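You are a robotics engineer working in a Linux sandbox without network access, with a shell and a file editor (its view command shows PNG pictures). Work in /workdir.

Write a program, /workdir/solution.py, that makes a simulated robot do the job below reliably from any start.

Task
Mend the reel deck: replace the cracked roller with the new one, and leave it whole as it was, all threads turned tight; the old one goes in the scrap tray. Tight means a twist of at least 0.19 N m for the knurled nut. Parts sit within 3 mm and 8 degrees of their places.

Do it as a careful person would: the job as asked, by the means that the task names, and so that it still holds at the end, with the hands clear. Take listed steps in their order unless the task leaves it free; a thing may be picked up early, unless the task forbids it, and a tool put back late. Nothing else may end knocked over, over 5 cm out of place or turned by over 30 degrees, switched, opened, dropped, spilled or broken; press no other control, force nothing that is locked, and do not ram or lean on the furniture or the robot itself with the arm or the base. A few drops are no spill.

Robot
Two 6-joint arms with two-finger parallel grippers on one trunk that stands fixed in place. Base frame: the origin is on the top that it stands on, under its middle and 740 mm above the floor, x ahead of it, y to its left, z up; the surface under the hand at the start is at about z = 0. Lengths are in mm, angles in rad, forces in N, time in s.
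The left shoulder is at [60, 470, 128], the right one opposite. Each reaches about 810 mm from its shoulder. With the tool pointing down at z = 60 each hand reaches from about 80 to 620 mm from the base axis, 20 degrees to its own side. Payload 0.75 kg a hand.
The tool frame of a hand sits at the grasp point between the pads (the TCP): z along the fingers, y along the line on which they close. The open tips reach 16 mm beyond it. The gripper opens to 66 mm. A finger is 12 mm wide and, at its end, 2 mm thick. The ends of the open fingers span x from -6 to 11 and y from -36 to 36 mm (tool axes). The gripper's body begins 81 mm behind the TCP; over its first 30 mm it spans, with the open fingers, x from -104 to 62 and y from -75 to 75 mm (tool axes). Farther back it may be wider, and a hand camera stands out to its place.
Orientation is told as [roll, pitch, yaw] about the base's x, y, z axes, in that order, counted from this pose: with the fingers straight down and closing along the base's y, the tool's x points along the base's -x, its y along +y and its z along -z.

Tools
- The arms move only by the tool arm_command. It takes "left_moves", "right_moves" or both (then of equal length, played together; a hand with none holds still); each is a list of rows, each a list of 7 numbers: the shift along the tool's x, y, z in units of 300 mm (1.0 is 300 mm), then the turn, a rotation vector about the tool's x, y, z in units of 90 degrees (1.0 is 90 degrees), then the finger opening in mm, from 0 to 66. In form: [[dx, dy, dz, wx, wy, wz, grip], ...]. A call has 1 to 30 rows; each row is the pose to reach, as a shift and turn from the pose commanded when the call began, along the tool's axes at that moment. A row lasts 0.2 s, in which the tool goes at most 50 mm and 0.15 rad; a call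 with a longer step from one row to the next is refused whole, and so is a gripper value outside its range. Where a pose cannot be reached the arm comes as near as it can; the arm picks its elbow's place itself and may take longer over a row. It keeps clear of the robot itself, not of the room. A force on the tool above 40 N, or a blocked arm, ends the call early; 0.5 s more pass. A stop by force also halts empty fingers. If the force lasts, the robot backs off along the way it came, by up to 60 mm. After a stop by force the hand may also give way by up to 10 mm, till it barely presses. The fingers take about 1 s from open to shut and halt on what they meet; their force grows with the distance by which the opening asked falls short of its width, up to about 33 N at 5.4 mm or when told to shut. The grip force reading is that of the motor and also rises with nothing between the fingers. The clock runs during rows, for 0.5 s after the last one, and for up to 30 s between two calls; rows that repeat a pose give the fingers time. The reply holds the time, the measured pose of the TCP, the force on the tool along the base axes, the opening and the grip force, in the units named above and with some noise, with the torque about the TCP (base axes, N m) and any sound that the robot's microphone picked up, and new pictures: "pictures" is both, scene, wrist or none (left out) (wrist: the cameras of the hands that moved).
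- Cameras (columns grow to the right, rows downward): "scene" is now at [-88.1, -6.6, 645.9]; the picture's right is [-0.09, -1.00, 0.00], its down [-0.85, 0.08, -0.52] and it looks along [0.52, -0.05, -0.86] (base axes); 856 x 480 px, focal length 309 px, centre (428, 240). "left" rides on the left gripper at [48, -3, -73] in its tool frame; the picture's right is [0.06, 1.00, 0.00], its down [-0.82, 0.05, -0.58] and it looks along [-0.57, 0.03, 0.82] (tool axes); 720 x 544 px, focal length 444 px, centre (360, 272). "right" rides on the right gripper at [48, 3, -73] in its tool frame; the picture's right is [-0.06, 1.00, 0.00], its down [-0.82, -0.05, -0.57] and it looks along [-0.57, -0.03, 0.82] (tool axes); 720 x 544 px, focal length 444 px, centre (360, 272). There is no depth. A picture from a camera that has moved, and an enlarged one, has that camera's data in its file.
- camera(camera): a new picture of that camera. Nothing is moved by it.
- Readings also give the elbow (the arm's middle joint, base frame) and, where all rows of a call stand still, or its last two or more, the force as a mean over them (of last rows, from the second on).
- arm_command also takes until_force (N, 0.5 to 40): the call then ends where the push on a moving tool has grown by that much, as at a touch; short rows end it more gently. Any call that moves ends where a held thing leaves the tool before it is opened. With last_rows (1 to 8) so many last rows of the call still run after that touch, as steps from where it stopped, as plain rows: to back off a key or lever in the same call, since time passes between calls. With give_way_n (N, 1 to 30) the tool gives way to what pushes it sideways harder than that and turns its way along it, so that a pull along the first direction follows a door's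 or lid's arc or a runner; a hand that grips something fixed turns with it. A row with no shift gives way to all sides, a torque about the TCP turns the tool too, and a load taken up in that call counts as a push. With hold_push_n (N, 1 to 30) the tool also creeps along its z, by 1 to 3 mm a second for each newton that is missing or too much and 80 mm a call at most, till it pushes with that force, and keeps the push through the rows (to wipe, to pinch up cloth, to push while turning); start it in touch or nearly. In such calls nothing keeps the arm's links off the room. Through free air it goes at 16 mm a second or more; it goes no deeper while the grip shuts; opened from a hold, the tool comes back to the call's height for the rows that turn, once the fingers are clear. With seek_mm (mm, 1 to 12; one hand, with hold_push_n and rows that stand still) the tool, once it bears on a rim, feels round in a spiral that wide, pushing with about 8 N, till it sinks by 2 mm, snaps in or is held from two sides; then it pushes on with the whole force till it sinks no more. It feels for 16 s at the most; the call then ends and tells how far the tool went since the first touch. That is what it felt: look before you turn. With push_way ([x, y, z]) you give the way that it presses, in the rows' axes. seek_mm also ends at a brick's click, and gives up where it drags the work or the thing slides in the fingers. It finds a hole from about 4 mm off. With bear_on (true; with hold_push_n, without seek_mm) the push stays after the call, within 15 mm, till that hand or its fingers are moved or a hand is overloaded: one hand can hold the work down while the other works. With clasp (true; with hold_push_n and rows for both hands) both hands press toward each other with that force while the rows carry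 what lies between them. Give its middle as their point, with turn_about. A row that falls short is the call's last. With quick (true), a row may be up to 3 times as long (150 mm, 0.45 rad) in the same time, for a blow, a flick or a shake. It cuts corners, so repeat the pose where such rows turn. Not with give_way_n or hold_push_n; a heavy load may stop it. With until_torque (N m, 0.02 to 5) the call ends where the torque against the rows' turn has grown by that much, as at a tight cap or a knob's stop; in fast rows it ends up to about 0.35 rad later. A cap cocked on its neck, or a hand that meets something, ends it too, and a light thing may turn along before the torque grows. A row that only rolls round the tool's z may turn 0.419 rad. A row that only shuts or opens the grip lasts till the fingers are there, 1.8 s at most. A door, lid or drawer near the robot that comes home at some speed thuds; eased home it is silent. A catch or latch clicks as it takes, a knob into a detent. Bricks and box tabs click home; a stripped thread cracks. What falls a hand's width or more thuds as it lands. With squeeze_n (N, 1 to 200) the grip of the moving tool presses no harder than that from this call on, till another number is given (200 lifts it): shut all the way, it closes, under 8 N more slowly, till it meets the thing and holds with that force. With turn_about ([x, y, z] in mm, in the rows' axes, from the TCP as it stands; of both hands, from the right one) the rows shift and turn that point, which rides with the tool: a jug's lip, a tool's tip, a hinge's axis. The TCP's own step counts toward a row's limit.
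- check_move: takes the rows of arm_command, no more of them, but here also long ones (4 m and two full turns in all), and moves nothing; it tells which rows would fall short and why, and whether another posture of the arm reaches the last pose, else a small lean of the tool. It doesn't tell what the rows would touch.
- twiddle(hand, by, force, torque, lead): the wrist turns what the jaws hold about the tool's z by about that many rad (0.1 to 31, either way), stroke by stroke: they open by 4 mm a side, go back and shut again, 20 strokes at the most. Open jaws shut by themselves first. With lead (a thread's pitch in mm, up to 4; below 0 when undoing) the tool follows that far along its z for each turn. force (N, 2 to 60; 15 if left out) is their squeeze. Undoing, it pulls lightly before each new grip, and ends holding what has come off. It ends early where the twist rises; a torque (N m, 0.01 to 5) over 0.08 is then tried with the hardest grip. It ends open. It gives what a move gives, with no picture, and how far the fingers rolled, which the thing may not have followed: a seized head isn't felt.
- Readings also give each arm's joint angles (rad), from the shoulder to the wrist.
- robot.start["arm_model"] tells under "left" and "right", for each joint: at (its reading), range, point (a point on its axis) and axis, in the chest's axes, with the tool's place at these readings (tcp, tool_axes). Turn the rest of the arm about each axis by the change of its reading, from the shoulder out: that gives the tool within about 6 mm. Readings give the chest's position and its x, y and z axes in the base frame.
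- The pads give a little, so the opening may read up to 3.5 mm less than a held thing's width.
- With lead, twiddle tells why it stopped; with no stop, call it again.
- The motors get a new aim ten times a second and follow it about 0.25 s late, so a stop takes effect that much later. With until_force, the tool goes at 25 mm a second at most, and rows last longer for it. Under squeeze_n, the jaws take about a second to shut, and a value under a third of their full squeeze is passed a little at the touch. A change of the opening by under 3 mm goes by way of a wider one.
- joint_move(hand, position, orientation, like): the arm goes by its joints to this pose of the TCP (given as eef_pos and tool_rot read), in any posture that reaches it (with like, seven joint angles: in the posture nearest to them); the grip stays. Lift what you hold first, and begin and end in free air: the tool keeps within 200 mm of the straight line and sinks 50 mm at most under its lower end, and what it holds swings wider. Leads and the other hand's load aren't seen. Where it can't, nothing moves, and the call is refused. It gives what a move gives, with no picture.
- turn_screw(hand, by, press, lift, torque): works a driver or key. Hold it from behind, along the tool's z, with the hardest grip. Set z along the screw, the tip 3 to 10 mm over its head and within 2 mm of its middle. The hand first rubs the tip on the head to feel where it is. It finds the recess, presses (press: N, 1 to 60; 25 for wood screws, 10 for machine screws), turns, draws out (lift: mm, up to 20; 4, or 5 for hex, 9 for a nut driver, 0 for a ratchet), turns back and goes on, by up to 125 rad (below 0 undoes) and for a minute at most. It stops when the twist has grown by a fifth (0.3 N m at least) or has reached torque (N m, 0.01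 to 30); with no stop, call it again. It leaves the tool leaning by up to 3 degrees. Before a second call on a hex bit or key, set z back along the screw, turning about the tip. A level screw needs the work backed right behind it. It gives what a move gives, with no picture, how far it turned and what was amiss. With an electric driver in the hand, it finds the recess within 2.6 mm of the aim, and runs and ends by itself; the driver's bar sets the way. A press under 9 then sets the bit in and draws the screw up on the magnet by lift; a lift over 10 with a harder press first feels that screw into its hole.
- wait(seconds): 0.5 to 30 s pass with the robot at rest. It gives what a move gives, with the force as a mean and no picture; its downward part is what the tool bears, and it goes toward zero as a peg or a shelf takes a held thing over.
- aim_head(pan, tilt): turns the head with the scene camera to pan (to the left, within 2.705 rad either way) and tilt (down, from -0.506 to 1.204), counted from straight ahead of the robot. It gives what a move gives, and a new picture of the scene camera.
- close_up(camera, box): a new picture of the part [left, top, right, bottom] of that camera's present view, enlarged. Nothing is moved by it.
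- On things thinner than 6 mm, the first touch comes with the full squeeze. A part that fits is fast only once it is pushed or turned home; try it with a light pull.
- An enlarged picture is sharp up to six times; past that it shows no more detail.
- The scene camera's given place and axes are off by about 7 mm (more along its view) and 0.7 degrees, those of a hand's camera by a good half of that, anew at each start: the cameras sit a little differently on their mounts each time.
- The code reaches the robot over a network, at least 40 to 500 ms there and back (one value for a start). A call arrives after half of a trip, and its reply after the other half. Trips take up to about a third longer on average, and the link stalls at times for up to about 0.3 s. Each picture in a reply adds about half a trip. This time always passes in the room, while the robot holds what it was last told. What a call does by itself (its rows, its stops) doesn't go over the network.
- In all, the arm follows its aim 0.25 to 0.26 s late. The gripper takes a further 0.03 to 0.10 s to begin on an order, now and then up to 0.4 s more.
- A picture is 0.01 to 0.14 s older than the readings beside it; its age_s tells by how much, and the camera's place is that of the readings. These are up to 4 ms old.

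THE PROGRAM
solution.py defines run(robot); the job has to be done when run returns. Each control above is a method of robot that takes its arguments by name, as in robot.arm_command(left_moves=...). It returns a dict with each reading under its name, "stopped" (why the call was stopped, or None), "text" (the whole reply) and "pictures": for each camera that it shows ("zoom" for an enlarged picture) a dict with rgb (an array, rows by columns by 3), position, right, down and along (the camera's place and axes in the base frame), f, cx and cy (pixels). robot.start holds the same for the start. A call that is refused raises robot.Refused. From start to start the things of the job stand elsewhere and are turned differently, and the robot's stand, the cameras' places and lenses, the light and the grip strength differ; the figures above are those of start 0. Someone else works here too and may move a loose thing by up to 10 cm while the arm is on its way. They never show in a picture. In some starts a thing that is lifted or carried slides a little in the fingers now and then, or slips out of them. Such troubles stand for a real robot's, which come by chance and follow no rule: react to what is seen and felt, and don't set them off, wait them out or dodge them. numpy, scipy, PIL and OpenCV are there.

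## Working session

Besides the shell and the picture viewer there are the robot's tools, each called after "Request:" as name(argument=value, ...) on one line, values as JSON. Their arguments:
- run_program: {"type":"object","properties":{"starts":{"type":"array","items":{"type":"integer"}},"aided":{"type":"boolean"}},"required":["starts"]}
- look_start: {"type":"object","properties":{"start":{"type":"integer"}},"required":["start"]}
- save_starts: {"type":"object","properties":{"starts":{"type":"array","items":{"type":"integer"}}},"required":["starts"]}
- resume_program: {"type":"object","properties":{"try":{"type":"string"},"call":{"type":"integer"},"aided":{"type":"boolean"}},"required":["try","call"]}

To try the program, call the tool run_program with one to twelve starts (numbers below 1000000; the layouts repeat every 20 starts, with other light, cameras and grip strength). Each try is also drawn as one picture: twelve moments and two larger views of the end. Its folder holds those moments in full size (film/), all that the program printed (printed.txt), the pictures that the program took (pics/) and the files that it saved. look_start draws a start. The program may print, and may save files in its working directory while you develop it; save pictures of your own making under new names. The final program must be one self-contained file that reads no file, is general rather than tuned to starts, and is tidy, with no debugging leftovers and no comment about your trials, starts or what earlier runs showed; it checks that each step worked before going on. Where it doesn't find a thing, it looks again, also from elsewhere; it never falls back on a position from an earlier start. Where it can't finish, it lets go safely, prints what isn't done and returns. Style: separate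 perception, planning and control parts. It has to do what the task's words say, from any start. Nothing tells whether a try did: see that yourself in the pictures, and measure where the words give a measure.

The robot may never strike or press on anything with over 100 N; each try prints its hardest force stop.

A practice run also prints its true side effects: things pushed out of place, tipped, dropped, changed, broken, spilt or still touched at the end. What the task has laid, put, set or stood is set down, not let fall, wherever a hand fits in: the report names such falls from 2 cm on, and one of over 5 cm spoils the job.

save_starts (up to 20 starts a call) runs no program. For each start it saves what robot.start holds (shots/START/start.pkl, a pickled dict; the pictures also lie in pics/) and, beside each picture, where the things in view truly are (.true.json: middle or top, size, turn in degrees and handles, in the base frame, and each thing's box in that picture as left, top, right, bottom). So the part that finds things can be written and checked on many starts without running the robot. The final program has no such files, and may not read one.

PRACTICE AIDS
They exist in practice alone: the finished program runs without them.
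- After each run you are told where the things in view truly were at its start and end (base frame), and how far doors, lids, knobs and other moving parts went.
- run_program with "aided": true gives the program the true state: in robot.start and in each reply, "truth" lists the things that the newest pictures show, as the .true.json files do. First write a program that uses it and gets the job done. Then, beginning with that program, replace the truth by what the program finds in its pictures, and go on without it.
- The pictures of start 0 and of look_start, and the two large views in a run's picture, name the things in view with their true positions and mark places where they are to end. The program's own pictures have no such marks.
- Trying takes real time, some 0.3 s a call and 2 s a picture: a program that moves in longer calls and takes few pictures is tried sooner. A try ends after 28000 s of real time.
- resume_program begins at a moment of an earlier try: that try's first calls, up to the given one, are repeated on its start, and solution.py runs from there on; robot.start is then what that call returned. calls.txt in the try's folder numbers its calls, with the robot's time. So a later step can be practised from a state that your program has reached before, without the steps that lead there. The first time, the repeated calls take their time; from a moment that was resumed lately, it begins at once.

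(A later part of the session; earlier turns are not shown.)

```bash
cd /workdir && wc -l src/*.py && cat src/a_geom.py src/c_things.py
```

```text
  141 src/a_geom.py
  280 src/b_vision.py
  270 src/c_things.py
  142 src/d_plan.py
  201 src/e_hand.py
  255 src/f_job.py
  359 src/g_mend.py
 1648 total
"""Replace the cracked pinch roller of the reel deck.

Lengths are in mm, angles in rad. Poses are 4 x 4 matrices in the base frame.
The file has four parts: geometry, perception, planning and control.
"""
import contextlib
import copy
import itertools
from dataclasses import dataclass

import cv2
import numpy as np
from scipy.spatial.transform import Rotation


class Trouble(Exception):
    """A step could not be done."""


class DeckMoved(Trouble):
    """The deck is no longer where it was seen."""


# ---------------------------------------------------------------- geometry

TOOL_DOWN = np.diag([-1.0, 1.0, -1.0])
SIDE = {"right": 1, "left": -1}
UPPER_ARM, FOREARM, WRIST, ELBOW_BEND = 305.9, 300.0, 199.75, 0.1974
JOINT_RANGES = np.array([(-1.0, 1.9), (-1.2, 1.9), (0.42, 2.7), (-2.0, 2.0), (0.3, 2.1), (-2.9, 2.9)])
TIP = 16.0


def turn(axis, angle):
    c, s = np.cos(angle), np.sin(angle)
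    i, j = {"x": (1, 2), "y": (2, 0), "z": (0, 1)}[axis]
    m = np.eye(3)
    m[i, i], m[i, j], m[j, i], m[j, j] = c, -s, s, c
    return m


def from_rotvec(vector):
    return Rotation.from_rotvec(vector).as_matrix()


def to_rotvec(matrix):
    return Rotation.from_matrix(matrix).as_rotvec()


def pose(position=(0, 0, 0), axes=None):
    m = np.eye(4)
    m[:3, 3] = position
    if axes is not None:
        m[:3, :3] = axes
    return m


def inverse(p):
    return pose(-p[:3, :3].T @ p[:3, 3], p[:3, :3].T)


def apply(p, points):
    return np.asarray(points, float) @ p[:3, :3].T + p[:3, 3]


def shifted(p, shift):
    return pose(p[:3, 3] + shift, p[:3, :3])


def raised(p, height):
    return shifted(p, (0, 0, height))


def at_height(p, height):
    return raised(p, height - p[2, 3])


def upright(position, yaw=0.0):
    return pose(position, turn("z", yaw))


def pointing_down(position, yaw=0.0):
    return pose(position, turn("z", yaw) @ TOOL_DOWN)


def yaw_of(p):
    return float(np.arctan2(-p[0, 1], p[1, 1]))


def lean_of(p):
    return float(np.arccos(min(1.0, abs(p[2, 2]))))


def tilt_of(p):
    return float(np.arccos(np.clip(p[2, 2], -1, 1)))


def wrapped(angle, period=2 * np.pi):
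    return (angle + period / 2) % period - period / 2


def between(a, b, share):
    axes = from_rotvec(share * to_rotvec(b[:3, :3] @ a[:3, :3].T)) @ a[:3, :3]
    return pose(a[:3, 3] + share * (b[:3, 3] - a[:3, 3]), axes)


def gap(a, b):
    """Distance and angle between two poses."""
    return (float(np.linalg.norm(a[:3, 3] - b[:3, 3])),
            float(np.linalg.norm(to_rotvec(a[:3, :3].T @ b[:3, :3]))))


def shoulder(side):
    return np.array([60.0, -470.0 * SIDE[side], 128.0])


def tool_pose(side, q):
    s = SIDE[side]
    heading = turn("z", s * q[0])
    fore = heading @ turn("y", q[1] + q[2])
    axes = fore @ turn("z", s * q[3]) @ turn("y", q[4]) @ turn("z", s * q[5])
    upper = heading @ turn("y", q[1] + ELBOW_BEND)
    return pose(shoulder(side) + UPPER_ARM * upper[:, 2] + FOREARM * fore[:, 2] + WRIST * axes[:, 2], axes)


def joint_angles(side, tool):
    """Elbow-up joint angles for a tool pose; a pose too far away gives the stretched arm."""
    s = SIDE[side]
    w = tool[:3, 3] - WRIST * tool[:3, 2] - shoulder(side)
    heading = np.arctan2(w[1], w[0])
    elbow = np.arccos(np.clip((w @ w - UPPER_ARM ** 2 - FOREARM ** 2) / (2 * UPPER_ARM * FOREARM), -1, 0.995))
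    upper = np.arctan2(np.hypot(w[0], w[1]), w[2]) - np.arctan2(
        FOREARM * np.sin(elbow), UPPER_ARM + FOREARM * np.cos(elbow))
    rest = (turn("z", heading) @ turn("y", upper + elbow)).T @ tool[:3, :3]
    a, b, c = Rotation.from_matrix(rest).as_euler("ZYZ")
    return np.array([s * heading, upper - ELBOW_BEND, elbow + ELBOW_BEND, s * a, b, s * c])


def reachable(side, tool):
    q = joint_angles(side, tool)
    return bool((q > JOINT_RANGES[:, 0]).all() and (q < JOINT_RANGES[:, 1]).all())


@dataclass(frozen=True)
class Shape:
    """A kind of part. Its frame lies in its foot."""

    outline: object
    size: tuple
    pinch: float
    waist: float
    colour: object
    ups: tuple = (0.0,)

    @property
    def is_round(self):
        return isinstance(self.outline, RoundOutline)

    @property
    def opening(self):
        return self.waist + 14

    def solids(self, place, margin=0.0):
        """The part in this pose, as the corners of a few convex pieces."""
        if self.is_round:
            return [apply(place, np.vstack([round_edge((0, 0, z), radius + margin, 20, ANY)[:, :3] for z in ends]))
                    for radius, *ends in self.outline.discs]
        return [corners(place, np.add(size, (2 * margin, 2 * margin, 0))) for size in (COVER_PLATE, COVER_RIDGE)]


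def is_brass(shade, green, warm):
    return warm + green > 0.22


def is_black(shade, green, warm):
    return (shade < -0.45) & (shade + 1.2 * warm < -0.85) & (green < 0.33)


def is_brown(shade, green, warm):
    return (np.abs(warm - green - 0.4 * shade - 0.62) < 0.24) & (green < -0.08)


def is_teal(shade, green, warm):
    return green > 0.33


def is_red(shade, green, warm):
    return green < -0.42


def is_bare(shade, green, warm):
    return (np.abs(green - 0.08 * shade) < 0.055) & (np.abs(warm) < 0.19) & (shade > -0.8)


# The deck's frame lies under its middle, with x toward the reels.
PLATE = 62.6
DECK_SIZE = (234.0, 270.0, PLATE)
STUDS = {"left": np.array([-42.0, 75.0, 93.0]), "right": np.array([-42.0, -75.0, 93.0])}
NUT_STANDS = {"left": np.array([8.0, 68.0, PLATE]), "right": np.array([8.0, -68.0, PLATE])}
STUD_TOP, PITCH, THREAD = 104.0, 1.0, 6.0
COVER_SEAT = np.array([-42.0, 0.0, 80.0])
COVER_PLATE, COVER_RIDGE = (56.0, 184.0, 13.0), (24.0, 70.0, 27.0)
PIN, PIN_TOP = np.array([-42.0, -25.0, 66.0]), 85.0
TRAY_SIZE, TRAY_FLOOR = (130.0, 170.0, 30.0), 4.0
PALE_WOOD = (4.95, -0.18, 0.5)
BENCH = ((-40.0, 560.0), (-600.0, 600.0))

DECK = Outline(
    box_edges(81.0, 101.5, -17.5, 17.5, PLATE, 4.4, DARK),
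    box_edges(-108.2, -81.1, -112.6, -55.6, PLATE, 4.4, LINE),
    *[round_edge((60.4, s * 70.25, 67.5), 29.9, 32, DARK, 3.7) for s in (1, -1)],
    *[round_edge((60.4, s * 70.25, 69.0), 23.0, 24, RING) for s in (1, -1)],
    *[line_edge((-105, s * 125.5, 62.1), (105, s * 125.5, 62.1), 24, (0, -s, 0), WOOD) for s in (1, -1)],
    *[line_edge((x, y - 7, 67.7), (x, y + 7, 67.7), 4, (s, 0, 0), DARK, 3.5)
      for y in np.arange(5) * 25 - 4.85 for x, s in ((-105.0, -1), (-87.6, 1))],
    *[line_edge((-101, y, 67.7), (-91, y, 67.7), 4, (0, s, 0), DARK, 3.5) for y, s in ((-15.85, -1), (106.15, 1))])
COVER_RIM = Outline(
    line_edge((28, -88, 13), (28, 88, 13), 36, (1, 0, 0), TEAL, 3),
    *[line_edge((-25, s * 92, 13), (25, s * 92, 13), 16, (0, s, 0), TEAL, 3) for s in (1, -1)],
    *[line_edge((-28, s * 67, 13), (-28, s * 89, 13), 8, (-1, 0, 0), TEAL, 3) for s in (1, -1)])
COVER_OUTLINE = Outline(
    COVER_RIM, line_edge((-28, -58, 13), (-28, 58, 13), 24, (-1, 0, 0), TEAL, 11.6),
    *[line_edge((-8, s * 35.1, 25), (8, s * 35.1, 25), 8, (0, s, 0), FAINT_TEAL, 12) for s in (1, -1)],
    *[round_edge((0, s * 75, 13), 3.7, 8, ANY) for s in (1, -1)])
NUT_OUTLINE = RoundOutline([(7.7, 0.3, 9), (12.7, 9, 23)], [
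    round_edge((0, 0, 1.1), 3.2, 24, DARK), round_edge((0, 0, 22.9), 3.55, 24, DARK)])
ROLLER_OUTLINE = RoundOutline([(15, 0, 18)], [
    round_edge((0, 0, z), radius, 16, ANY) for radius, z in ((8, -0.1), (8, 18.1), (3.3, 1.2), (3.3, 16.8))])

COVER = Shape(COVER_OUTLINE, (56, 184, 27), 20, 23, is_teal, (-0.35, 0.0, 0.35))
NUT = Shape(NUT_OUTLINE, (26, 26, 23), 14, 25, is_brass, (0.0, 1.1, np.pi / 2, np.pi))
NEW_ROLLER = Shape(ROLLER_OUTLINE, (30, 30, 18), 10, 29.5, is_black, (0.0, np.pi / 2))
OLD_ROLLER = Shape(ROLLER_OUTLINE, (30, 30, 18), 10, 29.5, is_brown, (0.0, np.pi / 2))


def tint(view, blur=0.5):
    """The picture's shade, green and warm, counted from the colour that pale wood has in it."""
    channels = np.dstack([view.shade, view.green, view.warm])
    samples = channels[::8, ::8].reshape(-1, 3)
    wooden = samples[(np.abs(samples - PALE_WOOD) < (0.6, 0.11, 0.19)).all(1)]
    return np.moveaxis(cv2.GaussianBlur(channels, (0, 0), blur) - np.median([*wooden, *[PALE_WOOD] * 99], 0), -1, 0)


def colour_mask(view, colour, near):
    """The pixels that have this colour, without small gaps and slivers, for things as far away as a point."""
    mask, scale = colour(*tint(view)).astype(np.uint8), view.f / np.linalg.norm(near - view.camera[:3, 3])
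    for operation, reach in ((cv2.MORPH_CLOSE, 3.0), (cv2.MORPH_OPEN, 1.0)):
        width = 2 * int(np.clip(reach * scale, 1, 12)) + 1
        mask = cv2.morphologyEx(mask, operation, cv2.getStructuringElement(cv2.MORPH_ELLIPSE, (width, width)))
    return mask & ~view.hidden


def bare_bench(view, step=4.0):
    """Points on the bench, and how far round each of them it is seen to be empty."""
    points = np.stack(np.meshgrid(*[np.arange(*ends, step) for ends in BENCH], [0.0], indexing="ij"), -1)[:, :, 0]
    bare = (view.shows(points) & view.sample(is_bare(*tint(view, 2.0)), points)).astype(np.uint8)
    bare = cv2.morphologyEx(bare, cv2.MORPH_CLOSE, np.ones((3, 3)))
    return points, step * cv2.distanceTransform(np.pad(bare, 1), cv2.DIST_L2, 5)[1:-1, 1:-1]


def corners(place, size):
    return apply(place, np.array(list(itertools.product((-0.5, 0.5), (-0.5, 0.5), (0, 1)))) * size)


def over(frame, size, points, margin=0.0):
    return (np.abs(apply(inverse(frame), points)[..., :2]) < np.array(size[:2]) / 2 + margin).all(-1)


def patches(view, colour, size, level):
    """Level poses of the patches that have this colour and about this size, if they rest at `level`."""
    mask, found = colour_mask(view, colour, view.camera[:3, 3] * (1, 1, 0)), []
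    for contour in cv2.findContours(mask, cv2.RETR_LIST, cv2.CHAIN_APPROX_NONE)[0]:
        points = view.on_plane(contour[:, 0], level + size[2] / 2)[:, :2].astype(np.float32)
        middle, (width, length), degrees = cv2.minAreaRect(points)
        if width > length:
            width, length, degrees = length, width, degrees + 90
        fits = all(0.6 * want - 5 < got < 1.2 * want + 22 for got, want in zip((width, length), size))
        if fits and all(low < at < high for at, (low, high) in zip(middle, BENCH)):
            found.append(upright((*middle, level), wrapped(np.radians(degrees), np.pi)))
    return found


def top_of(block):
    return block[0][2, 3] + block[1][2]


def level_under(point, supports):
    return max([0.0] + [top_of(block) for block in supports if over(*block, point, -12)])


def rough_places(view, shape, supports):
    """Where a part may lie: on one of these blocks, or on the bench where none of them hides it."""
    found = []
    for block in [*supports, (pose(), (np.inf, np.inf, 5.0))]:
        for place in patches(view, shape.colour, shape.size, top_of(block)):
            pixel = view.project(place[:3, 3] + (0, 0, shape.size[2] / 2))
            hidden = any(over(*b, view.on_plane(pixel, top_of(b) + 10), -15) for b in supports if top_of(b) > top_of(block))
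            if over(*block, place[:3, 3], 5) and not hidden:
                found.append(place)
    return found


def rough_decks(view):
    return [cover @ pose(-COVER_SEAT) for cover in patches(view, is_teal, COVER.size, COVER_SEAT[2])]


def closed_deck(eye):
    """The edges of the deck and of its seated cover, without those that the cover hides from an eye."""
    points, top = DECK.rows[:, :3], COVER_SEAT[2] + COVER_PLATE[2]
    crossings = points + (eye - points) * (top - points[:, 2:]) / (eye[2] - points[:, 2:])
    hidden = over(pose(COVER_SEAT), COVER_PLATE, crossings, 3)
    return Outline(DECK.rows[~hidden], COVER_RIM.rows + np.r_[COVER_SEAT, np.zeros(8)])


def fit_deck(view, closed, guess, doubt, pivot):
    """Fit the deck; `doubt` tells by how many mm the guess may be off, with turns about `pivot` to match."""
    outline = closed_deck(apply(inverse(guess), view.camera[:3, 3])) if closed else DECK
    starts = rough_poses(view, outline, guess) if doubt > 5 else [guess]
    spread = (doubt / 200,) * 3 + (doubt,) * 3
    return max((align(view, outline, guess, spread, pivot, start) for start in starts), key=lambda f: f.found)


def best_fit(view, shape, starts, spread, slack=1.2):
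    fits = [align(view, shape.outline, start, spread, apply(start, (0, 0, shape.pinch)), reaches=reaches, slack=slack)
            for start in starts for reaches in ((4, 3, 3), (12, 8, 5, 3, 3))]
    return max(fits, key=lambda f: f.quality)


def fit_held(view, shape, hold):
    """The pose of a part in the fingers, where it may have slid and swung. The view is in the tool's frame."""
    spread, slack = (0.02, 0.1, 0.01, 3, 0.6, 3), 1.8 if shape.is_round else 1.2
    fit = best_fit(view, shape, [hold], spread, slack)
    if fit.good(30, 0.72) and gap(fit.place, hold)[0] < 1:
        return fit
    pinch = pose(apply(hold, (0, 0, shape.pinch)))
    swung = [pinch @ pose(axes=turn("y", a)) @ inverse(pinch) @ hold for a in np.arange(-0.7, 0.71, 0.035)]
    starts = likely_poses(view, shape.outline, swung, grid((12, 1), (1, 1), (12, 1)))
    moved = best_fit(view, shape, starts, spread, slack)
    return moved if moved.quality > fit.quality + 4 * (gap(moved.place, hold)[1] > 0.2) else fit


def fit_resting(view, shape, guess, span):
    """The pose of a part that rests within `span` of the guess, turned about as the guess is."""
    turns = [0.0] if shape.is_round else np.arange(-span, span + 1, 2) / 100
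    places = [pose(guess[:3, 3], turn("z", a) @ guess[:3, :3]) for a in turns]
    shifts = grid((span, 1), (span, 1), (span * 0.6, 2))
    starts = likely_poses(view, shape.outline, places, shifts)
    return best_fit(view, shape, [guess] + starts, (0.02, 0.02, 0.02, 4, 4, 4))


def fit_cover(view, guess):
    """The pose of the cover's rim, exact enough to find the studs. The view is in the deck's frame."""
    start = fit_resting(view, COVER, guess, 10).place
    return align(view, COVER_RIM, guess, (0.03, 0.004, 0.1, 9, 9, 9), apply(guess, (0, 0, 13)), start, (6, 4, 3, 3))


def patch_near(view, shape, guess, span):
    """The pixels round the guess that have the part's colour."""
    middle, reach = apply(guess, (0, 0, shape.size[2] / 2)), span + shape.size[1] / 2 + 4
    window = view.silhouette(middle + round_edge((0, 0, 0), reach, 16, ANY)[:, :3] @ view.camera[:3, :3].T)
    return colour_mask(view, shape.colour, middle) & window


def overlap(a, b):
    return np.count_nonzero(a & b) / max(np.count_nonzero(a | b), 1)


def is_shown(view, shape, fit):
    """Whether a fit has enough of the part's edges and colour. Glare may bleach the top of an upright part."""
    drawn = view.silhouette(*shape.solids(fit.place))
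    coloured = overlap(drawn, drawn & patch_near(view, shape, fit.place, 0))
    if coloured > 0.5:
        return fit.good(25, 0.55)
    return tilt_of(fit.place) < 0.15 and fit.good(50, 0.7 - 0.3 * coloured)


def laid_over(view, shape, place, patch):
    """The pose shifted so that its silhouette has the middle and, within reason, the area of a patch."""
    wanted, eye = cv2.moments(patch), view.camera[:3, 3]
    for _ in range(3):
        drawn = cv2.moments(view.silhouette(*shape.solids(place)))
        if drawn["m00"] and wanted["m00"]:
            middle = apply(place, (0, 0, shape.size[2] / 2))
            pixel = view.project(middle) + [wanted[k] / wanted["m00"] - drawn[k] / drawn["m00"] for k in ("m10", "m01")]
            farther = np.clip(np.sqrt(drawn["m00"] / wanted["m00"]), 0.97, 1.02)
            place = shifted(place, eye + farther * (view.on_plane(pixel, middle[2]) - eye) - middle)
    return place


def fit_anyhow(view, shape, guess, span):
    """The pose of a part that may lie near the guess in any way, by its edges and its patch of colour."""
    middle, patch = pose(apply(guess, (0, 0, shape.size[2] / 2))), patch_near(view, shape, guess, span)

    def likeness(place):
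        return overlap(view.silhouette(*shape.solids(place)), patch)

    resting, fits = fit_resting(view, shape, guess, span), []
    if not shape.is_round and resting.good(30, 0.75):
        return resting
    for up in shape.ups:
        if shape.is_round:
            turns = [turn("z", a) @ turn("y", up) for a in np.arange(0, 2 * np.pi, 0.2 if np.sin(up) > 0.4 else 7)]
        else:
            turns = [turn("z", yaw_of(guess) + a) @ turn("x", b) @ turn("y", up)
                     for a in np.arange(-0.15, 0.16, 0.075) for b in np.arange(-0.3, 0.31, 0.1)]
        places = [middle @ pose(axes=axes) @ pose((0, 0, -shape.size[2] / 2)) for axes in turns]
        laid = sorted((laid_over(view, shape, place, patch) for place in places), key=likeness)[-3:]
        edged = likely_poses(view, shape.outline, places, grid((span, 1.5), (span, 1.5), (12, 4)), keep=2)
        fits += [best_fit(view, shape, [start], (0.15, 0.15, 0.15, 4, 4, 4)) for start in laid + edged]
    return max([resting, *fits], key=lambda f: f.quality + 60 * likeness(f.place) + 3 * (f is resting))
```

```bash
cd /workdir && cat src/d_plan.py src/e_hand.py
```

```text
# ---------------------------------------------------------------- planning

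PINCH_DEPTH = 12.0
TRAVEL_HEIGHT, CARRY_HEIGHT, STAIR = 160.0, 38.0, 20.0
LEANS, PLUMB = (0.62, 0.74, -0.85, -0.95), (0.01, -0.01)
ROBOT_BLOCKS = [(pose(), (70, 70, 700)), *[(pose(shoulder(side) * (1, 1, 0)), (170, 170, 90)) for side in SIDE]]
DECK_BLOCKS = [((0, 0), DECK_SIZE), ((-96, 45), (18, 122, 68)), ((-30, 40), (17, 40, 79)), ((-23.5, -25), (6, 6, 83)),
               (PIN[:2], (6, 6, PIN_TOP)), *[(stud[:2], (6, 6, STUD_TOP)) for stud in STUDS.values()],
               *[((x, s * y), size) for s in (1, -1) for x, y, size in (
                   (60, 70, (60, 60, 69)), (60, 70, (8, 8, 85)), (-10, 110, (10, 10, 76)), (-42, 75, (10, 10, 90)))]]
LEAFLET_BLOCKS = [((260, 0), (220, 640, 85)), ((295, 0), (220, 640, 265))]
TRAY_BLOCKS = [block for s in (1, -1) for block in (((63 * s, 0), (6, 170, 30)), ((0, 83 * s), (130, 6, 30)))]


def other(side):
    return "left" if side == "right" else "right"


def viewing_yaw(side):
    """With this yaw a hand's camera looks over the deck."""
    return 0.6 * SIDE[side]


def backed(tool, distance):
    return tool @ pose((0, 0, -distance))


def gripper_points(opening):
    fingers = [(x, s * (opening / 2 + share * min(2 + back / 2, 42)), TIP - back) for back in np.arange(0, 97, 8)
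               for x in (-4 - back / 3, 0, 7 + back / 4) for share in (0, 0.5, 1) for s in (1, -1)]
    body = [(x, y, z) for x in np.linspace(-104, 62, 9) for y in np.linspace(-75, 75, 7) for z in (-81, -111)]
    wrist = list(itertools.product((-40, 40), (-40, 40), (-150, -WRIST)))
    return np.array(fingers + body + wrist)


def clearances(tool, opening, blocks):
    """How far the gripper stays from the bench and from each block (a level pose with a size)."""
    points = apply(tool, gripper_points(opening))
    found = [points[:, 2].min()]
    for place, size in blocks:
        local = apply(inverse(place), points)
        out = np.c_[np.abs(local[:, :2]) - np.array(size[:2]) / 2, local[:, 2] - size[2]]
        found.append((np.linalg.norm(out.clip(0), axis=1) + out.max(1).clip(max=0)).min())
    return np.array(found)


def ranked(hand, choices, opening, blocks, margin=0.0, approach=35.0):
    """The pairs of a part's pose and its pose in the fingers that the arm can do, those with most room first."""
    def cost(choice):
        tool = choice[0] @ inverse(choice[1])
        way = [tool, backed(tool, approach)]
        if lean_of(tool) > 0.3:
            way.append(at_height(way[1], TRAVEL_HEIGHT))
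        if not all(map(hand.reaches, way)):
            return np.inf
        room = np.min([clearances(p, opening, blocks) for p in way], 0)
        if room[0] < 0 or room[1:].min() < margin:
            return np.inf
        yaw = wrapped(yaw_of(tool) - viewing_yaw(hand.side))
        return 3 * (14 - room).clip(0).sum() + 5 * abs(yaw) + 40 * lean_of(tool)

    costs = [cost(choice) for choice in choices]
    return [choices[k] for k in np.argsort(costs) if costs[k] < np.inf]


def safe_height(tool, shape, hold, blocks):
    """The lowest height at which the tool and its load pass well over all that lies under them."""
    half, margin = np.array(shape.size) / 2, 8 + shape.size[1] / 15
    load = grid(*[(h, h / np.ceil(h / 14)) for h in half]) + (0, 0, half[2])
    points = apply(tool, np.vstack([apply(hold, load), gripper_points(shape.waist)]))
    rises = [CARRY_HEIGHT - points[:, 2].min()]
    for block in blocks:
        rises += list(top_of(block) + margin - points[over(*block, points, margin), 2])
    return min(4 * np.ceil((tool[2, 3] + max(rises)) / 4), TRAVEL_HEIGHT)


def low_way(start, goal, shape, hold, blocks):
    """The corners of a way that steps up and down with the things under it, so that a load cannot fall far."""
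    distance, angle = gap(start, goal)
    tools = [between(start, goal, share) for share in np.linspace(0, 1, 2 + int(distance / 6 + angle / 0.1))]
    heights = [safe_height(tool, shape, hold, blocks) for tool in tools]
    heights = np.minimum(np.maximum.accumulate(heights), np.maximum.accumulate(heights[::-1])[::-1])
    heights += (heights.max() - heights) % STAIR
    way = [at_height(start, heights[0])]
    for before, after, first, second in zip(tools, tools[1:], heights, heights[1:]):
        if first != second:
            way += [at_height(before if second > first else after, height) for height in (first, second)]
    return way + [at_height(goal, heights[-1])]


def hold_for(shape, swing=0.0, spin=0.0):
    """A part's pose in the fingers, with its axis swung away from theirs."""
    return pose((0, 0, PINCH_DEPTH), TOOL_DOWN @ turn("y", swing) @ turn("z", spin)) @ pose((0, 0, -shape.pinch))


def is_upright(hold):
    return tilt_of(pose(axes=TOOL_DOWN) @ hold) < 0.25


def spun(shape, place):
    """The poses in which a part looks the same."""
    return [place @ upright((0, 0, 0), a) for a in np.arange(32) * np.pi / 16] if shape.is_round else [place]


def grasps(shape, place, leans=LEANS):
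    """Ways to take a part. One that has fallen over is taken with the hand leaning toward its top."""
    if not shape.is_round:
        return [(place, hold_for(shape, spin=spin)) for spin in (np.pi / 2, -np.pi / 2)]
    tilt = tilt_of(place)
    if tilt < 0.6:
        return [(p, hold_for(shape)) for p in spun(shape, place)]
    if tilt > 2.6:
        return [(p, hold_for(shape, np.sign(lean) * np.pi - lean)) for p in spun(shape, place) for lean in leans]
    lying = upright(place[:3, 3], np.arctan2(place[1, 2], place[0, 2])) @ pose(axes=turn("y", tilt))
    return [(lying @ upright((0, 0, 0), np.pi * (lean < 0)), hold_for(shape, np.sign(lean) * tilt - lean))
            for lean in leans]


def rests(shape, hold):
    """The poses in which a held part can be set on the bench as far as the hand leans, the most upright first."""
    if not shape.is_round:
        return [pose()]
    swing = np.arctan2(-hold[0, 2], -hold[2, 2])
    heights = {0.0: shape.pinch, np.pi / 2: shape.size[0] / 2, np.pi: shape.size[2] - shape.pinch}
    return [pose((0, 0, height), turn("y", np.sign(swing) * tilt)) @ pose((0, 0, -shape.pinch))
            for tilt, height in heights.items() if abs(abs(swing) - tilt) < 1.15]


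def free_spots(points, room, shape, near, level_axes):
    """Spots with room for the part and the fingers, the nearest first."""
    step = points[1, 0, 0] - points[0, 0, 0]
    for along in np.linspace(-1, 1, 5) * (shape.size[1] - shape.size[0]) / 2:
        shift = np.round(along * level_axes[:2, 1] / step).astype(int)
        room = np.minimum(room, np.roll(room, shift, (0, 1)))
    cost = (np.linalg.norm(points[..., :2] - near, axis=-1) + 15 * (44 - room).clip(0))[room > 33]
    left, spots = points[room > 33][np.argsort(cost)], []
    while len(left):
        spots.append(pose(left[0], level_axes))
        left = left[np.linalg.norm(left - left[0], axis=1) > 22]
    return spots

# ----------------------------------------------------------------- control

class Link:
    """The robot, with its newest readings."""

    def __init__(self, robot):
        self.robot = robot
        self.readings = robot.start

    def call(self, name, **arguments):
        try:
            reply = getattr(self.robot, name)(**arguments)
        except self.robot.Refused as refusal:
            raise Trouble(f"{name} was refused: {refusal}") from refusal
        if "left_eef_pos" in reply:
            self.readings = reply
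        return reply


class Hand:
    """One arm. Takes true poses, and makes up for its reading error and its joints' friction."""

    SHOULDER_GIVE = 0.0076

    def __init__(self, link, side):
        self.link, self.side = link, side
        self.opening, self.load, self.doubt = 66.0, None, 15.0
        self.mount = inverse(self.told()) @ View(link.readings["pictures"][side]).told
        self.error_shift, self.error_turn = np.zeros(3), np.eye(3)
        self.rest_rising = np.array([-2.0, 10.0, 0.0, -3.0, -3.0, -4.0]) / 1000
        self.rest_falling = np.array([2.0, 38.0, 8.0, 3.0, 3.0, 4.0]) / 1000
        self.lose_aim()

    def reading(self, name):
        return self.link.readings[f"{self.side}_{name}"]

    def told(self):
        return pose(self.reading("eef_pos"), Rotation.from_euler("xyz", self.reading("tool_rot")).as_matrix() @ TOOL_DOWN)

    def heading(self, tool):
        offset = tool[:3, 3] - shoulder(self.side)
        return turn("z", np.arctan2(offset[1], offset[0]))

    def error_at(self, tool):
        heading = self.heading(tool)
        return heading @ self.error_turn @ heading.T

    def true(self):
        told = self.told()
        return pose(told[:3, 3] + self.error_shift, self.error_at(told) @ told[:3, :3])

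    def as_told(self, tool):
        return pose(tool[:3, 3] - self.error_shift, self.error_at(tool).T @ tool[:3, :3])

    def correct(self, tool):
        """Take this as the true pose that goes with the present readings."""
        told = self.told()
        heading = self.heading(told)
        self.error_shift = tool[:3, 3] - told[:3, 3]
        self.error_turn = heading.T @ tool[:3, :3] @ told[:3, :3].T @ heading

    def reaches(self, tool):
        return reachable(self.side, self.as_told(tool))

    def lose_aim(self):
        """The robot has changed the commanded pose itself: estimate it from the motors' torque."""
        told = self.told()
        lever = (told[:3, 3] - WRIST * told[:3, 2] - shoulder(self.side)) / 1000
        torque = np.cross(lever, self.reading("ft_force")) @ self.heading(told)[:, 1]
        lag = (self.rest_rising + self.rest_falling) / 2
        lag[1] += self.SHOULDER_GIVE * (torque - 0.5)
        self.aim, self.aim_known = joint_angles(self.side, told) - lag, False

    def renew_aim(self):
        """In free air, command the estimated aim outright, so that it is known again."""
        if not self.aim_known:
            aim = tool_pose(self.side, self.aim)
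            self.link.call("joint_move", hand=self.side, position=aim[:3, 3].tolist(),
                           orientation=Rotation.from_matrix(aim[:3, :3] @ TOOL_DOWN).as_euler("xyz").tolist(),
                           like=list(self.reading("joint angles")))
            self.aim_known = True

    def send(self, aims, **options):
        start = inverse(tool_pose(self.side, self.aim))
        steps = [start @ tool_pose(self.side, aim) for aim in aims]
        rows = [[*(s[:3, 3] / 300).tolist(), *(to_rotvec(s[:3, :3]) / (np.pi / 2)).tolist(), float(self.opening)]
                for s in steps]
        reply = self.link.call("arm_command", **{f"{self.side}_moves": rows}, **options)
        self.aim = aims[-1]
        if reply["stopped"] or "out of reach" in reply["text"] or "hold_push_n" in options:
            self.lose_aim()
        self.check_load()
        return reply

    def check_load(self):
        if self.load and self.reading("gripper_width") < self.load.shape.waist - 7:
            part, self.load = self.load, None
            part.place, part.lost = self.true() @ part.hold, True
            raise Trouble(f"the {part.name} slipped out of the fingers")

    def path(self, goal, step):
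        """Joint angles along a straight line. The last joint takes the way that stays within its range."""
        ends = [joint_angles(self.side, p) for p in (self.told(), goal)]
        bare = [tool_pose(self.side, q * (1, 1, 1, 1, 1, 0)) for q in ends]
        distance, angle = gap(*bare)
        count = int(np.ceil(max(distance / step, (angle + abs(ends[1][5] - ends[0][5])) / 0.11, 1)))
        path = []
        for share in np.linspace(0, 1, count + 1):
            q = joint_angles(self.side, between(*bare, share))
            path.append(np.r_[q[:5], ends[0][5] + share * (ends[1][5] - ends[0][5])])
        return path

    def move(self, target, step=22.0, free=True, **options):
        """Go straight to a true pose. Only a move through free air teaches about friction."""
        q, *path = self.path(self.as_told(target), step)
        aim, way, aims = self.aim, np.zeros(6), []
        for wanted in path:
            moves = np.abs(wanted - q) > 0.0012
            way = np.where(moves, np.sign(wanted - q), way)
            q = np.where(moves, wanted, q)
            aim = np.where(moves, q - np.where(way > 0, self.rest_rising, self.rest_falling), aim)
            aims.append(aim)
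        known = self.aim_known
        for first in range(0, len(aims), 26):
            rows = aims[first:first + 26]
            reply = self.send(rows + rows[-1:], **options)
            if reply["stopped"]:
                return reply
        if free and known and self.aim_known:
            lag = joint_angles(self.side, self.told()) - self.aim
            self.rest_rising += 0.5 * (way > 0) * np.clip(lag - self.rest_rising, -0.012, 0.012)
            self.rest_falling += 0.5 * (way < 0) * np.clip(lag - self.rest_falling, -0.012, 0.012)
        return reply

    def glide(self, target, step=22.0):
        self.renew_aim()
        if self.move(target, step)["stopped"]:
            raise Trouble(f"the {self.side} hand met something on its way")

    def settle(self, target, across=0.8, height=1.5):
        """Move through free air, and correct until the readings agree. The joints stick, so the bar sinks."""
        for leeway in (1, 1, 1.1, 1.25, 1.5, 1.8, 2.2, 3, 5):
            self.glide(target)
            miss = np.abs(self.true() - target)[:3, 3] / leeway
            if np.hypot(*miss[:2]) < across and miss[2] < height and gap(self.true(), target)[1] < 0.015 * leeway:
                return
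        raise Trouble(f"the {self.side} hand does not get to its place")

    def travel(self, target):
        """Go up, across and down to a pose in free air."""
        here = self.true()
        if np.linalg.norm((target - here)[:2, 3]) > 30 or gap(here, target)[1] > 0.5:
            if here[2, 3] < TRAVEL_HEIGHT - 10:
                self.glide(at_height(here, TRAVEL_HEIGHT))
            if target[2, 3] < TRAVEL_HEIGHT - 10:
                self.glide(at_height(target, TRAVEL_HEIGHT))
            self.doubt = max(self.doubt, 3.0)
        self.settle(target, 3, 3)

    def pull(self):
        """Rise in small steps. Tell whether the load comes along, or holds the hand back."""
        start = self.true()
        for height in (8, 12, 16, 20):
            self.move(raised(start, height), step=3, free=False)
            if self.true()[2, 3] > start[2, 3] + 6.5:
                return True
            if self.reading("ft_force")[2] < -18:
                break
        return False

    def grip(self, opening, **options):
        self.opening = opening
        return self.send([self.aim], **options)

    def roll(self, angle, step=0.4, **options):
        """Turn the last joint alone; positive is clockwise seen from above."""
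        count = max(1, int(np.ceil(abs(angle) / step)))
        change = np.array([0, 0, 0, 0, 0, SIDE[self.side] * angle / count])
        return self.send([self.aim + change * k for k in (*range(1, count + 1), count)], **options)

    def wrist(self):
        """The last joint's angle, counted as in roll."""
        return SIDE[self.side] * self.reading("joint angles")[-1]

    def wrist_for(self, place):
        """The last joint's angle when pointing down with this level pose's yaw."""
        return SIDE[self.side] * joint_angles(self.side, self.as_told(place @ pose(axes=TOOL_DOWN)))[5]

    def twist(self, angle):
        """Roll a little, and tell the torque against it."""
        self.roll(angle)
        return self.reading("moment")[2]

    def picture(self):
        return self.link.call("camera", camera=self.side)["pictures"][self.side]

    def view(self):
        view = View(self.picture(), self.true() @ self.mount)
        hide_fingers(view, self.true(), self.reading("gripper_width"))
        return view
```

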